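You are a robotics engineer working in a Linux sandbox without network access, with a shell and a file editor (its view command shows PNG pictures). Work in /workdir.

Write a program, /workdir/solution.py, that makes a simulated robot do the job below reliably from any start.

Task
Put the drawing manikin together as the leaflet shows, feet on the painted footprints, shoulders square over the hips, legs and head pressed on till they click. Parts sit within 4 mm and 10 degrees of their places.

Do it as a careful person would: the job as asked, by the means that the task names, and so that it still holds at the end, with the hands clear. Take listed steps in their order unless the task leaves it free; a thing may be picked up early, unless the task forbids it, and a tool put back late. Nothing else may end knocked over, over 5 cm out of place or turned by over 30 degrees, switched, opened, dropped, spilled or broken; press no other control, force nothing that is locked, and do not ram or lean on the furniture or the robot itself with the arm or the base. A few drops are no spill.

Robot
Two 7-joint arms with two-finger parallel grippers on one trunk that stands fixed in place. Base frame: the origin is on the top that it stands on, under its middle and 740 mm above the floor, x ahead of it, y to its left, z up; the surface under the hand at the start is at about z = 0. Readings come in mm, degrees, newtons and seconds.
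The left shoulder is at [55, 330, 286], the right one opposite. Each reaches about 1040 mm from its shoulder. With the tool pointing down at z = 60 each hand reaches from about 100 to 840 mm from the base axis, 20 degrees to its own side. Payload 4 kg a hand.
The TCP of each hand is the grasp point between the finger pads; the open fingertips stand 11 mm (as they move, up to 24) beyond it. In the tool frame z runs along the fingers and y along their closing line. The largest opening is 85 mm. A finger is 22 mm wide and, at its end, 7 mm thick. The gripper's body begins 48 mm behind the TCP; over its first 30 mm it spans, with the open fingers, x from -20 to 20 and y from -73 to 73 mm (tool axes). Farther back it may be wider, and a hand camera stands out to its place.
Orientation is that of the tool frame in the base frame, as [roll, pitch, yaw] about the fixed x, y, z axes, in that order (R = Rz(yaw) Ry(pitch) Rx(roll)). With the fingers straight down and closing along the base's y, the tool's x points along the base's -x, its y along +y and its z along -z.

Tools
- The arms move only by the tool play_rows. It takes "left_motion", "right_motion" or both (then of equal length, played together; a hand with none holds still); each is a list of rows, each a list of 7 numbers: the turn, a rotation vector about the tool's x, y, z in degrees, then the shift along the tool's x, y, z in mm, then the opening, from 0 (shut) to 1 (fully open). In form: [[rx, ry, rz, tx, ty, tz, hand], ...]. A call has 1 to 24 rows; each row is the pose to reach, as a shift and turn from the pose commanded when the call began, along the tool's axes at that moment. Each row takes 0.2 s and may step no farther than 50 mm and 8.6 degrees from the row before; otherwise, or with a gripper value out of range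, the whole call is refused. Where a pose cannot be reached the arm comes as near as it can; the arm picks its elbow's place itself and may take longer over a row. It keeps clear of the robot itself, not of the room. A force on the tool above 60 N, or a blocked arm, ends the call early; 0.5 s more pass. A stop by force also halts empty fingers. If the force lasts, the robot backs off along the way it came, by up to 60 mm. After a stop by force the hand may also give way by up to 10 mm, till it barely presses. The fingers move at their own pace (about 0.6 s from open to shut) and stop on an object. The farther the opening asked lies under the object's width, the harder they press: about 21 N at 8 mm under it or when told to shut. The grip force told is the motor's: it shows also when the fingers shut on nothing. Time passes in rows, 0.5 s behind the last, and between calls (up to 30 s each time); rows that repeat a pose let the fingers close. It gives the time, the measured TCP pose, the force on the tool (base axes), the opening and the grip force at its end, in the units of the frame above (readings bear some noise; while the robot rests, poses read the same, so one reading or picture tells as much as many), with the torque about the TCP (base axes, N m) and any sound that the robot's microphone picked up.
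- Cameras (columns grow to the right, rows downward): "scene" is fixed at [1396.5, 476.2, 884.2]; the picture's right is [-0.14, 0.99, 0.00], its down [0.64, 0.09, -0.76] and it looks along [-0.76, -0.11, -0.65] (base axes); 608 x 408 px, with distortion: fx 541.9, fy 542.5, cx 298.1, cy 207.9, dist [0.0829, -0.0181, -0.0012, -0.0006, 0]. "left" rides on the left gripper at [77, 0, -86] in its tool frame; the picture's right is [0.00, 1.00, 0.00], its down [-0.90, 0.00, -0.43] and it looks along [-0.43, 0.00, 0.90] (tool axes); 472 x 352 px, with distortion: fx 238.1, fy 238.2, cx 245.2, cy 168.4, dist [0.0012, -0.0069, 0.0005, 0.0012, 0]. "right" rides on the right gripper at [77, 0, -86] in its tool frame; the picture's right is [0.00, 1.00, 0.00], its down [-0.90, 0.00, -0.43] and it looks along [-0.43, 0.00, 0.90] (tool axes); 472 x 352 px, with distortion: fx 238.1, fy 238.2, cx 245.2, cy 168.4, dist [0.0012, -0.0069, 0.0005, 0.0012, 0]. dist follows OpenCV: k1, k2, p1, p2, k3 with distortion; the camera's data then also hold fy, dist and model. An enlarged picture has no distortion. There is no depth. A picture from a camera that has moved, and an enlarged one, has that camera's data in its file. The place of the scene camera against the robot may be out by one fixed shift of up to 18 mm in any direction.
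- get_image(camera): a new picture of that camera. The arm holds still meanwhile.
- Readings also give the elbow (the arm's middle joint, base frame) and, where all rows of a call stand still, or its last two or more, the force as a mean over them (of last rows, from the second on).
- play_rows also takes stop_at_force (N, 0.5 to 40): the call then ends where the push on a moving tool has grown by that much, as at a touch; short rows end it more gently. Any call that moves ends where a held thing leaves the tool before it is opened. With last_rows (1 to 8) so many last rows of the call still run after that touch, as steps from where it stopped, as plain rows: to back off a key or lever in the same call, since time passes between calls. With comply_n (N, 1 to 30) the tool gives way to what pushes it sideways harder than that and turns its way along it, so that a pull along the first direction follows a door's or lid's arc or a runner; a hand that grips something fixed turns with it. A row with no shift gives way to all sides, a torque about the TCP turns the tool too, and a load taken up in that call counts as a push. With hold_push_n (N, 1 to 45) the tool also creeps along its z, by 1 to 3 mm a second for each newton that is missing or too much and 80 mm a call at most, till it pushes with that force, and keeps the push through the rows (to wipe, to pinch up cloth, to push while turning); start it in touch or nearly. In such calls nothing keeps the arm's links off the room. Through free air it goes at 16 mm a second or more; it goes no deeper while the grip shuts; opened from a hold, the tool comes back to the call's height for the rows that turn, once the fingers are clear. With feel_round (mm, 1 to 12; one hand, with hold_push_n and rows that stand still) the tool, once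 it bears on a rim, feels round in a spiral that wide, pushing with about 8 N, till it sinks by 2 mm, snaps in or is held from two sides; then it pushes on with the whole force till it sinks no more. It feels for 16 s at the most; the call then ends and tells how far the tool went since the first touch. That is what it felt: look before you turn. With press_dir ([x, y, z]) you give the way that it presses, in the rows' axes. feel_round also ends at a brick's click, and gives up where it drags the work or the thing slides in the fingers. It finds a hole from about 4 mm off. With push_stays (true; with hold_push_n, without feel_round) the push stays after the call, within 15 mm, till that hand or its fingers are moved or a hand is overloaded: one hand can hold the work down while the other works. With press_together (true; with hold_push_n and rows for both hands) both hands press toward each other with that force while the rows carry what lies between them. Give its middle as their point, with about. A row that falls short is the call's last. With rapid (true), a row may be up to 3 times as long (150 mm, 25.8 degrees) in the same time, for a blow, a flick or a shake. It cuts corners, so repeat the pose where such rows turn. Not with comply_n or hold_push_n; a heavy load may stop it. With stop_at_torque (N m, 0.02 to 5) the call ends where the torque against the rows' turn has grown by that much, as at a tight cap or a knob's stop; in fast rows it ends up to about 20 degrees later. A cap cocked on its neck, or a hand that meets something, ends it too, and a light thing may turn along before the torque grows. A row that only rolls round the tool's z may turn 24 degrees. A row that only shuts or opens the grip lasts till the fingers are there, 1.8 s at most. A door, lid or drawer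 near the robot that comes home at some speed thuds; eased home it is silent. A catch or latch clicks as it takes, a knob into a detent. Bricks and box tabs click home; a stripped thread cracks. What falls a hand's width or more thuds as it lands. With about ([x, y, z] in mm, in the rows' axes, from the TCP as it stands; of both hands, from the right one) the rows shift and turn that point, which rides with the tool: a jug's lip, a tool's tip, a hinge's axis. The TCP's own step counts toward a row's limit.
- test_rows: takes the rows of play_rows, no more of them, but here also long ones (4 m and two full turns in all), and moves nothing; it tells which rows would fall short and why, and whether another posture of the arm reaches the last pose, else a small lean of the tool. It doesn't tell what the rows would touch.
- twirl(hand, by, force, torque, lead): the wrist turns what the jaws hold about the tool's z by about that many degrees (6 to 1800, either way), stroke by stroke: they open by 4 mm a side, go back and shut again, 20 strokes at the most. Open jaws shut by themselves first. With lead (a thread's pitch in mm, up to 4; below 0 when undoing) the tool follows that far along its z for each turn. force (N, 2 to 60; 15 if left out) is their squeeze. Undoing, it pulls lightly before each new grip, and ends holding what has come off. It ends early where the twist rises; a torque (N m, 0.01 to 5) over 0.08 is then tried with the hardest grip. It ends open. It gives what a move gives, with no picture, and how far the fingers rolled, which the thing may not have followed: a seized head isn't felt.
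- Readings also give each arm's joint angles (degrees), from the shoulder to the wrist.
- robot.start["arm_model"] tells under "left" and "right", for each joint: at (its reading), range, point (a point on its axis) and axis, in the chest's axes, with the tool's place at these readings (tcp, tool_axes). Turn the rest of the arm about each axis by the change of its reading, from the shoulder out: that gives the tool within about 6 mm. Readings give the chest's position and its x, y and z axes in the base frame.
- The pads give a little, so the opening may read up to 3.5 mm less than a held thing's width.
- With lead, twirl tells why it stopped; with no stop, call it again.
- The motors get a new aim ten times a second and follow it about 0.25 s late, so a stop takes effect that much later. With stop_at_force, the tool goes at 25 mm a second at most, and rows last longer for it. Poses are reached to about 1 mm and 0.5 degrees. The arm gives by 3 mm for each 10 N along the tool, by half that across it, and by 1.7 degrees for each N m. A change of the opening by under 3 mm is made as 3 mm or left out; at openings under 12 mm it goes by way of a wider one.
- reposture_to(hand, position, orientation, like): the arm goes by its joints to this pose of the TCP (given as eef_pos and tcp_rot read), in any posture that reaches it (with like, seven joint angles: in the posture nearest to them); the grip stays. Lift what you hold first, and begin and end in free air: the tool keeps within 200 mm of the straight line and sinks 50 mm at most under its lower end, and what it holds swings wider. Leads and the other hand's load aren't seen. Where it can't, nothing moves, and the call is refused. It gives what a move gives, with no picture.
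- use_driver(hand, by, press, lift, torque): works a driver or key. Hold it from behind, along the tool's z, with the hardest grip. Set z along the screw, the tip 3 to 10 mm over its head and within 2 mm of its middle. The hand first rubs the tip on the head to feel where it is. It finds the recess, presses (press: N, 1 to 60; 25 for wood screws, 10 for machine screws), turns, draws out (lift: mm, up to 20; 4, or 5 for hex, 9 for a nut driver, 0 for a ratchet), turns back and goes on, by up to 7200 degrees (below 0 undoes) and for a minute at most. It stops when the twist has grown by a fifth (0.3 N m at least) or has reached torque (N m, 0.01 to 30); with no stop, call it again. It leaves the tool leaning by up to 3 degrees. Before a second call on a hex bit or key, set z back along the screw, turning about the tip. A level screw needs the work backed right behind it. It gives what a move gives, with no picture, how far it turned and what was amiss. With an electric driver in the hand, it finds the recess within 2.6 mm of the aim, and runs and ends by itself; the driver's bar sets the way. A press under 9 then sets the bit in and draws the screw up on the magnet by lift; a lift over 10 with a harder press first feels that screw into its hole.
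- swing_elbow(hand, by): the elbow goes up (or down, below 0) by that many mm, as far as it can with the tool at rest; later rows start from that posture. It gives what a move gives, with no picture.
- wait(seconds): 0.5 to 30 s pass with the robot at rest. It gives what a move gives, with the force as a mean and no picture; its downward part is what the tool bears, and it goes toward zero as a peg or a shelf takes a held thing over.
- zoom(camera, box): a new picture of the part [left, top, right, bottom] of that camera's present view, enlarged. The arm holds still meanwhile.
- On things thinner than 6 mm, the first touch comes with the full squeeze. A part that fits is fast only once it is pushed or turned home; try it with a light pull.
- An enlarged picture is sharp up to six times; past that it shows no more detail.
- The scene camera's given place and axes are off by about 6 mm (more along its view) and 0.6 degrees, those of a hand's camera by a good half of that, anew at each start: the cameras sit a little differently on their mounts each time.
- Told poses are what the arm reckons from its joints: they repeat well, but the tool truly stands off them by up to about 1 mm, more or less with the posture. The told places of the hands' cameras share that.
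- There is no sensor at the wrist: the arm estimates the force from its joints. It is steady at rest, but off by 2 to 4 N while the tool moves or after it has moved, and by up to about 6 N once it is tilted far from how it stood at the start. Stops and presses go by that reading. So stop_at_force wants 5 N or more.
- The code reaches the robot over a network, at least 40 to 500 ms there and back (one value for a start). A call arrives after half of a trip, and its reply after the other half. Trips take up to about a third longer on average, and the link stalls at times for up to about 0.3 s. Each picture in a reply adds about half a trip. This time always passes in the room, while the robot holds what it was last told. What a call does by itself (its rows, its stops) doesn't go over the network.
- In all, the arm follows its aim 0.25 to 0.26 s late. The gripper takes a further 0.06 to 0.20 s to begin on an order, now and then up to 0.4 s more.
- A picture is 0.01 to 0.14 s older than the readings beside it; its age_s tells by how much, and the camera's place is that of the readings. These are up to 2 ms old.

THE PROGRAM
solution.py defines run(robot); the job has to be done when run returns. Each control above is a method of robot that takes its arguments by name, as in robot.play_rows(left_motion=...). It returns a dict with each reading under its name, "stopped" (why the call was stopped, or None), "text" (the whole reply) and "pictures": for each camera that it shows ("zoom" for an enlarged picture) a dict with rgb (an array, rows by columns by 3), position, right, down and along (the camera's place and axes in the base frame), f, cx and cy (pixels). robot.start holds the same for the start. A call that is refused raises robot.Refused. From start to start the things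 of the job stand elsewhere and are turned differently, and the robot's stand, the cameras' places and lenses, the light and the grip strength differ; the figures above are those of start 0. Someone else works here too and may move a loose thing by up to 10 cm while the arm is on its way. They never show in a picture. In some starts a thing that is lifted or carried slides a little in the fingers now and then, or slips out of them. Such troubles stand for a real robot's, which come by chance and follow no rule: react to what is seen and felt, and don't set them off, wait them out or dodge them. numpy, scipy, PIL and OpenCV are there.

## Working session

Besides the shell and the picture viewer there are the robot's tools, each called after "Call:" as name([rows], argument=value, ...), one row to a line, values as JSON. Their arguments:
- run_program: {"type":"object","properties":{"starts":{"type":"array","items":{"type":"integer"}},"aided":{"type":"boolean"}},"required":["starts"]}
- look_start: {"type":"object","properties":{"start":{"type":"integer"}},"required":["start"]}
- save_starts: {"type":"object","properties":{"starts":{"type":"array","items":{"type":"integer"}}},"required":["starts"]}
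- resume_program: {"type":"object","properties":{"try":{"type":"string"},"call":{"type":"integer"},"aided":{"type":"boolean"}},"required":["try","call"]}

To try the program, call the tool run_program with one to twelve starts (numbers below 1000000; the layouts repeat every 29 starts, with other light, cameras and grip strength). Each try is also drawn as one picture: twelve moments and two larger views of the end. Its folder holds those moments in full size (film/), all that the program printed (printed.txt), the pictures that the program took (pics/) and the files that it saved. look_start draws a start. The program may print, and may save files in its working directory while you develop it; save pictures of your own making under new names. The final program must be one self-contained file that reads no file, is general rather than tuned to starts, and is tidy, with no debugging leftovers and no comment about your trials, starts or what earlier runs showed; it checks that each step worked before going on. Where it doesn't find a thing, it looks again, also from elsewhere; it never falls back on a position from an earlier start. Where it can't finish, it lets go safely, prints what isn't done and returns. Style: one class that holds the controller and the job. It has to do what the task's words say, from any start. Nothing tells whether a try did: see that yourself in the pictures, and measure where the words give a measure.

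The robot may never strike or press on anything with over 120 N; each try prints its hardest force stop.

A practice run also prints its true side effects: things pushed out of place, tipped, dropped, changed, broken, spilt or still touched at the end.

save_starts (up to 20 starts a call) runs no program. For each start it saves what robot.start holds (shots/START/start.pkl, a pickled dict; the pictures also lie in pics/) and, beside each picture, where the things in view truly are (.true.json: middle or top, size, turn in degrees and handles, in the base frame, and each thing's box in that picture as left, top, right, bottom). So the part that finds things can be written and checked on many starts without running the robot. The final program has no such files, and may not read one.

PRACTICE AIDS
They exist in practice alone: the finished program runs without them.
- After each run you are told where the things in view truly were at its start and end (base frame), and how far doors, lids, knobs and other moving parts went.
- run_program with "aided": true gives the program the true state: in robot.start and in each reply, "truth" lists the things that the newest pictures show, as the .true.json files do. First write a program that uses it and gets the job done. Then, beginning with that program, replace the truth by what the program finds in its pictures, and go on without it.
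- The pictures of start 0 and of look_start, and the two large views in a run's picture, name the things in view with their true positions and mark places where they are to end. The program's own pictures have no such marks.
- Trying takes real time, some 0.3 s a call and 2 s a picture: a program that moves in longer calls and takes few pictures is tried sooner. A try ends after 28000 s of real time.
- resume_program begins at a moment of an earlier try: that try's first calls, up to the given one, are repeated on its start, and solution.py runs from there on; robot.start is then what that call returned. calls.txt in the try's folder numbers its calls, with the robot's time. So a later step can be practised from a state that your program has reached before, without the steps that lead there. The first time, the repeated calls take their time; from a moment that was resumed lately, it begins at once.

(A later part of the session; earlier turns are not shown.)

```bash
cd /workdir; ls; wc -l src/*.py; cat /tmp/f.sh; ls dev
```

```text
dev
pics
runs
shots
solution.py
src
src_ctx4
src_ctx5
start0
   326 src/10_head.py
   168 src/15_shapes.py
    79 src/17_parts.py
   187 src/20_vision.py
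   170 src/25_detect.py
   395 src/30_motion.py
   276 src/40_look.py
   320 src/50_job.py
   200 src/60_main.py
  2121 total
grep -vE "^FAKE seated" | sed -E 's/FAKE seated.*//; s/The manikin is put together.//' | tr '\n' ' ' | sed 's/-- /\n/g' | cut -c1-330; echo
__pycache__
base.py
bench.py
blind.py
build.py
driver.py
ed.py
exp.py
fake.py
kin0.py
rectify.py
show.py
state.py
vis.py
```

```bash
cd /workdir; cat src/10_head.py src/15_shapes.py
```

```text
"""Puts the drawing manikin together. Lengths are in mm, angles in degrees unless noted."""
from functools import cache
from types import SimpleNamespace

import cv2
import numpy as np
from scipy.optimize import linprog
from scipy.sparse import csr_matrix
from scipy.sparse.csgraph import dijkstra
from scipy.spatial import ConvexHull, KDTree
from scipy.spatial.distance import cdist
from scipy.spatial.transform import Rotation

HANDS = ("left", "right")
UP = np.array([0.0, 0.0, 1.0])
MAX_OPENING = 85.0
PICK_PLAY, PUT_PLAY = 14.0, 6.0  # how much wider than a part the fingers open to take it and to leave it
LINK_MARGIN = 8.0  # more room for the arm's links, whose places are known less well than the hand's
SURE = 1.45  # the merit from which a part counts as recognised
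SWING = 10.0  # more room for the hand while the arm changes its posture
JOINT_COSTS = np.array([0.3, 0.3, 0.2, 0.1, 0.15, 0.1, 0.1])
JOINT_SWEEPS = np.array([1, 2, 0.7, 1, 0.4, 0.5, 0.25])  # how much room each joint's turn takes


def changed(thing, **fields):
    """A copy of a record with some fields set anew."""
    return SimpleNamespace(**{**vars(thing), **fields})


# ---------------------------------------------------------------- poses

def unit(v):
    v = np.asarray(v, float)
    return v / np.maximum(np.linalg.norm(v, axis=-1, keepdims=True), 1e-9)


def pose(position=(0, 0, 0), axes=None):
    """A 4x4 pose."""
    result = np.eye(4)
    result[:3, 3] = position
    if axes is not None:
        result[:3, :3] = axes
    return result


def turn(axis, degrees):
    """A 4x4 turn about 'x', 'y' or 'z'."""
    i, j = {"x": (1, 2), "y": (2, 0), "z": (0, 1)}[axis]
    c, s = np.cos(np.radians(degrees)), np.sin(np.radians(degrees))
    result = np.eye(4)
    result[i, i], result[i, j], result[j, i], result[j, j] = c, -s, s, c
    return result


def shift(x=0.0, y=0.0, z=0.0):
    return pose((x, y, z))


def inverse(a):
    return pose(-a[:3, :3].T @ a[:3, 3], a[:3, :3].T)


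def squared(a):
    """A pose rid of rounding errors."""
    return pose(a[:3, 3], Rotation.from_matrix(a[:3, :3]).as_matrix())


def apply(a, points):
    return np.asarray(points, float) @ a[:3, :3].T + a[:3, 3]


def heading(a):
    return float(np.degrees(np.arctan2(a[1, 0], a[0, 0])))


def level(a):
    """A pose set flat on the table."""
    return shift(*a[:2, 3]) @ turn("z", heading(a))


def angle_between(u, v):
    return float(np.degrees(np.arccos(np.clip(unit(u) @ unit(v), -1, 1))))


def wrap(degrees, period=360.0):
    return (degrees + period / 2) % period - period / 2


def turning(a, b):
    """The angles between poses."""
    cosine = (np.sum(a[..., :3, :3] * b[..., :3, :3], (-2, -1)) - 1) / 2
    return np.degrees(np.arccos(np.clip(cosine, -1, 1)))


def apart(a, b):
    """Distance and angle between two poses."""
    return np.linalg.norm(a[:3, 3] - b[:3, 3]), turning(a, b)


def between(a, b, long_way=False, step=45.0, step_angle=8.0):
    """Poses from a (left out) to b; long_way rolls the tool the other way round."""
    x, y, z, w = Rotation.from_matrix(a[:3, :3].T @ b[:3, :3]).as_quat()
    roll = wrap(2 * np.degrees(np.arctan2(z, w)))
    lean = Rotation.from_matrix(b[:3, :3] @ turn("z", -roll)[:3, :3] @ a[:3, :3].T).as_rotvec()
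    if long_way:
        roll -= np.copysign(360, roll)
    way = b[:3, 3] - a[:3, 3]
    turning = np.hypot(roll, np.degrees(np.linalg.norm(lean)))
    count = int(max(np.linalg.norm(way) / step, turning / step_angle)) + 1
    return [pose(a[:3, 3] + way * s, Rotation.from_rotvec(lean * s).as_matrix() @ a[:3, :3]) @ turn("z", roll * s)
            for s in np.arange(1, count + 1) / count]


def block(place, half, corner=0.0):
    """An obstacle: a box about a pose, with its four edges along z rounded."""
    return SimpleNamespace(place=place, half=np.array(half, float) - (corner, corner, 0), corner=corner)


def rod(a, b, radius):
    a, b = np.asarray(a, float), np.asarray(b, float)
    axes = Rotation.align_vectors([b - a], [UP])[0].as_matrix()
    return block(pose((a + b) / 2, axes), (radius, radius, np.linalg.norm(b - a) / 2), radius)


def gaps(points, radii, blocks, far=60.0):
    """For each set of spheres (n, k, 3), its gap to each obstacle (n, blocks), capped at far."""
    result = np.full((len(points), len(blocks)), far)
    if not len(points):
        return result
    of_spheres, of_sets = points.mean(0), points.mean(1)
    middles = np.vstack([of_spheres, of_sets])
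    spread = np.r_[np.linalg.norm(points - of_spheres, axis=2).max(0) + radii,
                   (np.linalg.norm(points - of_sets[:, None], axis=2) + radii).max(1)]
    for i, b in enumerate(blocks):
        near = box_distance(middles, b) - spread < far
        spheres, sets = near[:len(radii)], near[len(radii):]
        if spheres.any() and sets.any():
            result[sets, i] = np.minimum((box_distance(points[sets][:, spheres], b) - radii[spheres]).min(1), far)
    return result


def box_distance(points, b):
    out = np.abs((points - b.place[:3, 3]) @ b.place[:3, :3]) - b.half
    return corner_distance(corner_distance(out[..., 0], out[..., 1]) - b.corner, out[..., 2])


def corner_distance(a, b):
    return np.hypot(np.maximum(a, 0), np.maximum(b, 0)) + np.minimum(np.maximum(a, b), 0)


def segment_distance(points, start, ends):
    """Distances of sets of points (n, k, 3) from the lines that run from one start to each of some ends (n, 3)."""
    points, lines = points - start, (ends - start)[:, None]
    share = np.clip((points * lines).sum(2) / (lines * lines).sum(2), 0, 1)
    return np.linalg.norm(points - share[..., None] * lines, axis=2)


def carry(poses, points):
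    """Points (k, 3) as each of some poses (n, 4, 4) places them: (n, k, 3)."""
    return points @ poses[:, :3, :3].transpose(0, 2, 1) + poses[:, None, :3, 3]


# ---------------------------------------------------------------- the robot's build

CAMERA_MOUNT = shift(77, 0, -86) @ turn("y", -25.5) @ turn("z", 90)
UPPER_ARM, FOREARM, WRIST_TO_TCP = 420.8, 314.4, 309.5


def fingertip(opening):
    """How far the fingertips stand beyond the TCP."""
    return np.sqrt(57.15 ** 2 - (opening / 2 - 5.6) ** 2) - 32.75


def hand_spheres(opening):
    """Spheres (x, y, z, radius) in the tool frame that cover the gripper, its camera and the wrist."""
    tip, side = fingertip(opening), opening / 2
    spheres = [(0, 0, -z, 43) for z in (90, 120, 150, 185, 220, 255)]
    spheres += [(55, 0, -112, 14), (84, 0, -97, 24), (-43, 0, -90, 23), (-43, 0, -110, 23)]
    for s in (-1, 1):
        spheres += [(x, s * (side + 3.6), tip - z, 3.6) for x in (-7.4, 7.4) for z in (5, 11, 18, 26, 34)]
        spheres += [(x, s * (side + 3.6), tip - 3.6, 3.6) for x in (-6, 0, 6)]
        spheres += [(0, s * (side + 7.5), tip - z, 7.5) for z in (13, 22, 31)]
        spheres += [(x, s * (side + 15), tip - 47, 12) for x in (-8, 8)]
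        spheres += [(0, s * (side + 65) / 2, (tip - 112) / 2, 19), (0, s * 54, -70, 21), (0, s * 18, -67, 22),
                    (62, s * 26, -156, 28)]
    return np.array(spheres, float)


def jaws(width, play):
    """Spheres that cover the hand both on a part and opened round it."""
    return np.vstack([hand_spheres(width), hand_spheres(width + play)])


def hand_gap(tools, spheres, blocks):
    """For each tool pose, the least gap between the hand and some obstacles."""
    return gaps(carry(tools, spheres[:, :3]), spheres[:, 3], blocks, 5.0).min(1)


def euler_zyz(axes, flipped):
    """Angles of the turns about z, y and z that give each of these matrices."""
    first = np.arctan2(axes[:, 1, 2], axes[:, 0, 2]) + flipped * np.pi
    second = np.arccos(np.clip(axes[:, 2, 2], -1, 1)) * (1 - 2 * flipped)
    third = np.arctan2(axes[:, 2, 1], -axes[:, 2, 0]) + flipped * np.pi
    return wrap(np.degrees(np.stack([first, second, third], 1)))


def read_arm(model, chest, joints):
    """The arm's joint axes and tool pose with all joints at zero, in the base frame.

    The second joint is kept to the side that it is on: the shelf leaves the upper arm no room to pass the upright."""
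    moved, points, axes = chest, [], []
    for point, axis, reading in zip(model["point"], unit(model["axis"]), model["at"]):
        points.append(apply(moved, point))
        axes.append(moved[:3, :3] @ axis)
        back = Rotation.from_rotvec(-axis * np.radians(reading)).as_matrix()
        moved = moved @ pose(point - back @ point, back)
    axes = np.array(axes)
    cross = np.array([np.cross(np.eye(3), axis) for axis in axes])
    tool = moved @ pose(model["tcp"], Rotation.from_matrix(np.array(model["tool_axes"]).T).as_matrix())
    limits = np.array(model["range"], float)
    limits[1, int(joints[1] < 0)] = 0
    return SimpleNamespace(points=np.array(points), axes=axes, cross=cross, tool=tool,
                           signs=np.sign(axes.sum(1)), limits=limits,
                           shoulder=np.array([*points[0][:2], points[1][2]]))


def forward(arm, joints):
    """Joint points (n, 7, 3), joint axes (n, 7, 3) and tool poses (n, 4, 4) for joint angles (n, 7)."""
    count, radians = len(joints), np.radians(joints)
    turned, moved = np.tile(np.eye(3), (count, 1, 1)), np.zeros((count, 3))
    points, axes = np.empty((count, 7, 3)), np.empty((count, 7, 3))
    for i in range(7):
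        points[:, i], axes[:, i] = turned @ arm.points[i] + moved, turned @ arm.axes[i]
        a = radians[:, i, None, None]
        turned = turned @ (np.eye(3) + np.sin(a) * arm.cross[i] + (1 - np.cos(a)) * (arm.cross[i] @ arm.cross[i]))
        moved = points[:, i] - turned @ arm.points[i]
    tools = np.tile(np.eye(4), (count, 1, 1))
    tools[:, :3, :3], tools[:, :3, 3] = turned @ arm.tool[:3, :3], turned @ arm.tool[:3, 3] + moved
    return points, axes, tools


def approach(arm, joints, goal, rounds=3):
    """Least joint motion toward a tool pose, as the arm itself does it; also tells the miss."""
    for i in range(rounds + 1):
        points, axes, tools = forward(arm, joints)
        spin = Rotation.from_matrix(goal[:3, :3] @ tools[:, :3, :3].transpose(0, 2, 1)).as_rotvec()
        miss = np.hstack([goal[:3, 3] - tools[:, :3, 3], 300 * spin])
        if i == rounds:
            return joints, np.linalg.norm(miss, axis=1)
        jacobian = np.concatenate([np.cross(axes, tools[:, None, :3, 3] - points), 300 * axes], 2)
        square = jacobian.transpose(0, 2, 1) @ jacobian + 25 * np.eye(6)
        joints = joints + np.degrees(jacobian @ np.linalg.solve(square, miss[..., None]))[..., 0]


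def within_reach(arm, tools):
    """Whether the wrist can get to where these tool poses need it."""
    reach = np.linalg.norm(tools[..., :3, 3] - WRIST_TO_TCP * tools[..., :3, 2] - arm.shoulder, axis=-1)
    return (reach > 250) & (reach < UPPER_ARM + FOREARM - 12)


def postures(arm, goal):
    """Joint angles that reach a tool pose, for a range of elbow places."""
    if not within_reach(arm, goal):
        return np.empty((0, 7))
    way = goal[:3, 3] - WRIST_TO_TCP * goal[:3, 2] - arm.shoulder
    reach = np.linalg.norm(way)
    along = way / reach
    above = unit(UP - along * along[2])
    swivel = np.radians(np.arange(-75, 76, 12.5))[:, None]
    foot = (UPPER_ARM ** 2 - FOREARM ** 2 + reach ** 2) / (2 * reach)
    outward = np.cos(swivel) * above + np.sin(swivel) * np.cross(along, above)
    elbow = foot * along + np.sqrt(UPPER_ARM ** 2 - foot ** 2) * outward
    upper, lower = unit(elbow), unit(way - elbow)
    hinge = unit(np.cross(upper, lower))
    upper_axes, lower_axes = (np.stack([np.cross(hinge, z), hinge, z], 2) for z in (upper, lower))
    bend = np.degrees(np.arccos((upper * lower).sum(1)))[:, None]
    wrist = lower_axes.transpose(0, 2, 1) @ goal[:3, :3] @ arm.tool[:3, :3].T
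    joints = np.vstack([np.hstack([euler_zyz(upper_axes, i), bend, euler_zyz(wrist, j)])
                        for i in (0, 1) for j in (0, 1)]) * arm.signs
    joints = joints[limit_room(arm, joints) > 0]
    if len(joints):
        joints, miss = approach(arm, joints, goal)
        joints = joints[miss < 1.5]
    return joints


def hanging_postures(arm):
    """A spread of postures with the tool pointing about down; the first ones fold the arm in an upright plane."""
    random, side = np.random.default_rng(1), np.sign(arm.limits[1].sum())
    folded = [(a, b * side, 0, c, 0, 0, 0) for a in range(-165, 166, 15) for b in (24, 28) for c in (112, 124)]
    others = random.uniform((-170, 10, -170, 40, 0, 0, -160), (170, 65, 170, 140, 0, 0, 160), (60000, 7))
    joints = np.vstack([folded, others * (1, side, 1, 1, 1, 1, 1)])
    _, axes, tools = forward(arm, joints)
    hinge, along = axes[:, 3] * arm.signs[3], tools[:, :3, 2]
    joints[:, 4] = np.degrees(np.arctan2(-hinge[:, 2], -np.cross(hinge, along)[:, 2])) * arm.signs[4]
    joints[:, 5] = np.degrees(np.arccos(-along[:, 2])) * arm.signs[5]
    flipped, leaning = joints[len(folded)::4], joints[len(folded)::3]
    flipped[:, 4:6] = wrap(flipped[:, 4:6] * (1, -1) + (180, 0))
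    leaning[:, 4:6] *= random.uniform(0, 1.2, (len(leaning), 2))
    return joints[limit_room(arm, joints) > 5]


def limit_room(arm, joints):
    """How far the nearest joint is from its end."""
    return np.minimum(joints - arm.limits[:, 0], arm.limits[:, 1] - joints).min(-1)


def rough_gap(arm, joints, blocks):
    """For each posture, the least gap between some obstacles and the elbow, the wrist or the hand's middle."""
    points, _, tools = forward(arm, joints)
    middles = np.stack([points[:, 3], points[:, 5], tools[:, :3] @ (20, 0, -110, 1), tools[:, :3, 3]], 1)
    return gaps(middles, np.array([64, 60, 65, 35]), blocks, 10.0).min(1)


def link_spheres(points, axes):
    """Centres and radii of spheres along upper arm and forearm and round the rims of the elbow's drum."""
    shoulder, elbow, wrist, hinge = points[:, 1], points[:, 3], points[:, 5], axes[:, 3]
    centres = [shoulder + (elbow - shoulder) * s for s in (0.15, 0.25, 0.35, 0.45, 0.55, 0.66, 0.77, 0.88, 1.0)]
    centres += [elbow + (wrist - elbow) * s for s in (0.17, 0.34, 0.5, 0.67, 0.84, 1.0)]
    radii = [70, 66, 62, 56, 53, 55, 57, 58, 49, 56, 53, 48, 46, 48, 50]
    along = axes[:, 2]
    across = np.cross(hinge, along)
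    centres += [elbow + s * hinge + 32 * (np.cos(a) * along + np.sin(a) * across)
                for s in (-51, 51) for a in np.arange(8) * np.pi / 4]
    centres += [elbow + s * hinge for s in (-24, 24)]
    return np.stack(centres, 1), np.array(radii + [16] * 16 + [49] * 2)


# ---------------------------------------------------------------- shapes

AROUND = np.radians(np.arange(5.625, 360, 11.25))
CIRCLE = np.column_stack([np.cos(AROUND), np.sin(AROUND)])
SQUARISH = 2.73


def oval(z, a, b=None, power=2.0, at=(0, 0)):
    """A level circle, or a squarish oval with half axes a and b."""
    flat = np.sign(CIRCLE) * np.abs(CIRCLE) ** (2 / power) * (a, b or a) * 1.003 + at
    return np.column_stack([flat, np.full(len(flat), z)])


def rectangle(z, a, b, corner=0.0, at=(0, 0)):
    """A level rectangle with half sides a and b and rounded corners."""
    flat = np.sign(CIRCLE) * (a - corner, b - corner) + CIRCLE * corner + at
    flat = flat if corner else flat[::8]
    return np.column_stack([flat, np.full(len(flat), z)])


def solid(tone, *rings):
    """A convex piece spanned by rings of points. Its tone is a key of EDGE_SIGNS."""
    points = np.vstack(rings)
    hull = ConvexHull(points)
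    return SimpleNamespace(tone=tone, points=points[hull.vertices], planes=np.unique(hull.equations.round(4), axis=0),
                           volume=hull.volume)


def turned(tone, *profile, at=(0, 0)):
    """A convex piece turned about z, from pairs of height and radius."""
    return solid(tone, *(oval(z, radius, at=at) for z, radius in profile))


def peg(base, top, at=(0, 0)):
    return turned("steel", (base, 3), (top - 1, 3), (top, 2), at=at)


def mark(tone, ring, lift=0.05):
    """A line on a level face; lift leads from it up, or down, to the open air."""
    return SimpleNamespace(tone=tone, points=ring, lift=np.array([0, 0, lift]))


def form(pieces, marks=()):
    """A body made of convex pieces, with the marks that show on its faces."""
    centre = np.average([p.points.mean(0) for p in pieces], 0, [p.volume for p in pieces])
    return SimpleNamespace(pieces=pieces, marks=list(marks), points=np.vstack([p.points for p in pieces]), centre=centre)


def joined(things):
    """One body, in the base frame, of several things as they stand."""
    pieces, marks = [], []
    for thing in things:
        back = inverse(thing.place)
        pieces += [changed(p, points=apply(thing.place, p.points), planes=p.planes @ back)
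                   for p in SHAPES[thing.kind].pieces]
        marks += [changed(m, points=apply(thing.place, m.points), lift=thing.place[:3, :3] @ m.lift)
                  for m in SHAPES[thing.kind].marks]
    return form(pieces, marks)


def body_blocks(body, place):
    """Obstacles that cover a body."""
    blocks = []
    for piece in body.pieces:
        low, high = piece.points.min(0), piece.points.max(0)
        half, middle = (high - low) / 2, (high + low) / 2
        cut = half[0] + half[1] - np.abs(piece.points - middle)[:, :2].sum(1).max()
        blocks.append(block(place @ pose(middle), half, min(cut / 0.586, *half[:2])))
    return blocks


def body_spheres(body, place):
    """Spheres (x, y, z, radius) that fill a body."""
    spheres = []
    for piece in body.pieces:
        low, high = piece.points.min(0), piece.points.max(0)
        radius = max((high - low).min() / 2, 2.0)
        spans = np.maximum(high - low - 2 * radius, 0)
        steps = [m + np.linspace(-s, s, int(np.ceil(s / radius - 0.1)) + 1) / 2 for m, s in zip((low + high) / 2, spans)]
        spheres += [(*centre, radius) for centre in apply(place, np.stack(np.meshgrid(*steps), -1).reshape(-1, 3))]
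    return np.array(spheres)


def finger_pads(opening):
    """The pads and the fingers behind them, in the tool frame."""
    tip, pieces = fingertip(opening), []
    face = np.vstack([rectangle(0, 11, 19, 5.4, (0, tip - 19))[:16], [(-11, tip - 38, 0), (11, tip - 38, 0)]])
    for side in (-1, 1):
        inner = side * (opening / 2 + 0.3)
        pieces.append(solid("black", *(face[:, [0, 2, 1]] + (0, inner + side * y, 0) for y in (0, 6.8))))
        pieces.append(solid("black", *(rectangle(tip - z, 6.4, half, at=(0, inner + side * (6.8 + half)))
                                       for z, half in ((6, 2.6), (11, 3.6), (38, 3.6)))))
    return form(pieces)


def finger_links(opening):
    """Pieces that cover the palm and the links between it and the fingers."""
    tip, pieces = fingertip(opening), [solid("black", rectangle(-50, 21, 30), rectangle(-62, 26, 36))]
    for side in (-1, 1):
        inner = side * opening / 2
        pieces.append(solid("black", rectangle(tip - 38, 13.5, 5, at=(0, inner + side * 12)),
                            rectangle(tip - 54, 19.5, 8, at=(0, inner + side * 12)),
                            rectangle(-62, 19.5, 9, at=(0, side * 18))))
        pieces.append(solid("black", rectangle(tip - 43, 13.5, 8, at=(0, inner + side * 15)),
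                            rectangle(-64, 13.5, 10, at=(0, side * 63))))
    return form(pieces)


def lofted(*profile):
    """A piece of light wood with a squarish oval section, from triples of height and half axes."""
    return solid("light", *(oval(z, a, b, SQUARISH) for z, a, b in profile))


def mirrored(height, *profile):
    return profile + tuple((height - z, radius) for z, radius in profile)


def bore(height):
    """The marks of a countersunk hole through a part."""
    return [mark("hole", oval(1.3, 3.3), -1.4), mark("hole", oval(height - 1.3, 3.3), 1.4)]


LEAFLET_LEAN = turn("x", -26)
PLINTH_ON_BOARD, RACK_ON_BOARD = shift(0, 30, 10), shift(250, 80, 10)
TABLE = rectangle(0, 885, 390, at=(0, 130))

# Each shape's origin is where it is seated; z is up and a standing figure faces -y.
SHAPES = {
    "plinth": form(
        [turned("dark", (0, 62), (16, 62), (20, 57.8)), peg(20, 32, (-14, 0)), peg(20, 32, (14, 0))],
        [mark("white", rectangle(20, 10.8, 20.25, 6, (x, -12))) for x in (-14, 14)]),
    "rack": form([solid("dark", rectangle(0, 27.1, 13, 0.9), rectangle(125, 27.1, 13, 0.9))]),
    "board": form([solid("grey", rectangle(0, 380, 150), rectangle(10, 380, 150))]),
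    "leaflet": form([solid("white", *(apply(LEAFLET_LEAN, rectangle(z, 210, 2, at=(0, 2))) for z in (0, 297)))]),
    "stud": form([turned("dark", (0, 3.2), (9, 3.2))]),
    "leg": form([
        solid("light", *(rectangle(z, 8.45 - d, 20 - d, 5.8 - d, (0, -11))
                         for z, d in ((0, 1), (1, 0), (6.8, 0), (8.3, 1.4)))),
        turned("dark", (8.3, 6.7), (12.7, 7.35), (17.9, 6)),
        turned("light", (17.9, 6.2), (40.2, 7.95), (53, 8.7), (64.1, 7.45)),
        turned("dark", (64.1, 6), (66.5, 7.8), (71.2, 7.8), (73.8, 5.8)),
        turned("light", (73.8, 7.95), (96, 10.35), (112.2, 11.35), (120.5, 10.4)),
        turned("dark", (120.5, 10.3), (125.2, 8.8), (128.3, 7.45)), peg(128.3, 139)],
        [mark("crease", oval(128.3, 7.45))]),
    "hips": form([lofted((0, 24.85, 14.8), (4, 26.95, 16), (16, 25.95, 15.2), (28.1, 21.85, 12.95), (30.1, 19.3, 11.5)),
                  peg(30.1, 62)], [mark("crease", oval(30.1, 19.3, 11.5, SQUARISH))]),
    "ball": form([turned("dark", *mirrored(20, (0, 9.5), (3.4, 12.1), (6.7, 13.4), (9.8, 13.75)))],
                 bore(20) + [mark("crease", oval(20, 9.5)), mark("crease", oval(0, 9.5), -0.05)]),
    "chest": form([lofted((0, 15.4, 10.2), (3, 19.95, 11.9), (22.3, 26, 15.65), (36.3, 28.3, 16.9), (48, 28.3, 16.7),
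                          (51, 26.4, 15.7)), peg(51, 73.3)],
                  [mark("hole", rectangle(49.55, 1.65, 4.15, at=(x, 0)), 1.55) for x in (-19.1, 19.1)]
                  + [mark("crease", oval(51, 26.4, 15.7, SQUARISH))]),
    "arm": form([
        turned("dark", (6.1, 4), (2.55, 8), (-2, 9.35), (-4.1, 9.4), (-7.4, 9), (-11.5, 7.5), at=(20.5, 0)),
        turned("light", (-11.5, 7.6), (-25.9, 8), (-48.4, 6), at=(20.5, 0)),
        turned("dark", (-48.4, 4.3), (-50.2, 6.1), (-54.8, 6.1), (-56.5, 4.3), at=(20.5, 0)),
        turned("light", (-56.5, 6.05), (-66.4, 6.6), (-89.5, 4.2), at=(20.5, 0)),
        solid("light", *(oval(z, a, b, at=(20.5, 0)) for z, a, b in
                         ((-89.5, 2.5, 3.35), (-97.6, 4, 6.7), (-106.8, 3.6, 6), (-112.7, 1.8, 3)))),
        solid("steel", *(rectangle(z, 9.5, 3.7, at=(8.25, 0)) for z in (0, 3.3))),
        solid("steel", *(rectangle(z, 1.25, 3.7) for z in (-10, 0)))]),
    "neck": form([turned("dark", *mirrored(12, (0, 6.5), (1, 7.5)))], bore(12)),
    "head": form([turned("light", (0, 6.8), (4, 9.6), (11, 12.3), (19.5, 13.5), (23.5, 13.3), (28.5, 12.1),
                         (33.7, 8.9), (36.4, 4))],
                 [mark("crease", oval(28.5, 12.1)), mark("crease", oval(33.7, 8.9)), mark("hole", oval(1.3, 3.3), -1.4)]),
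}
```

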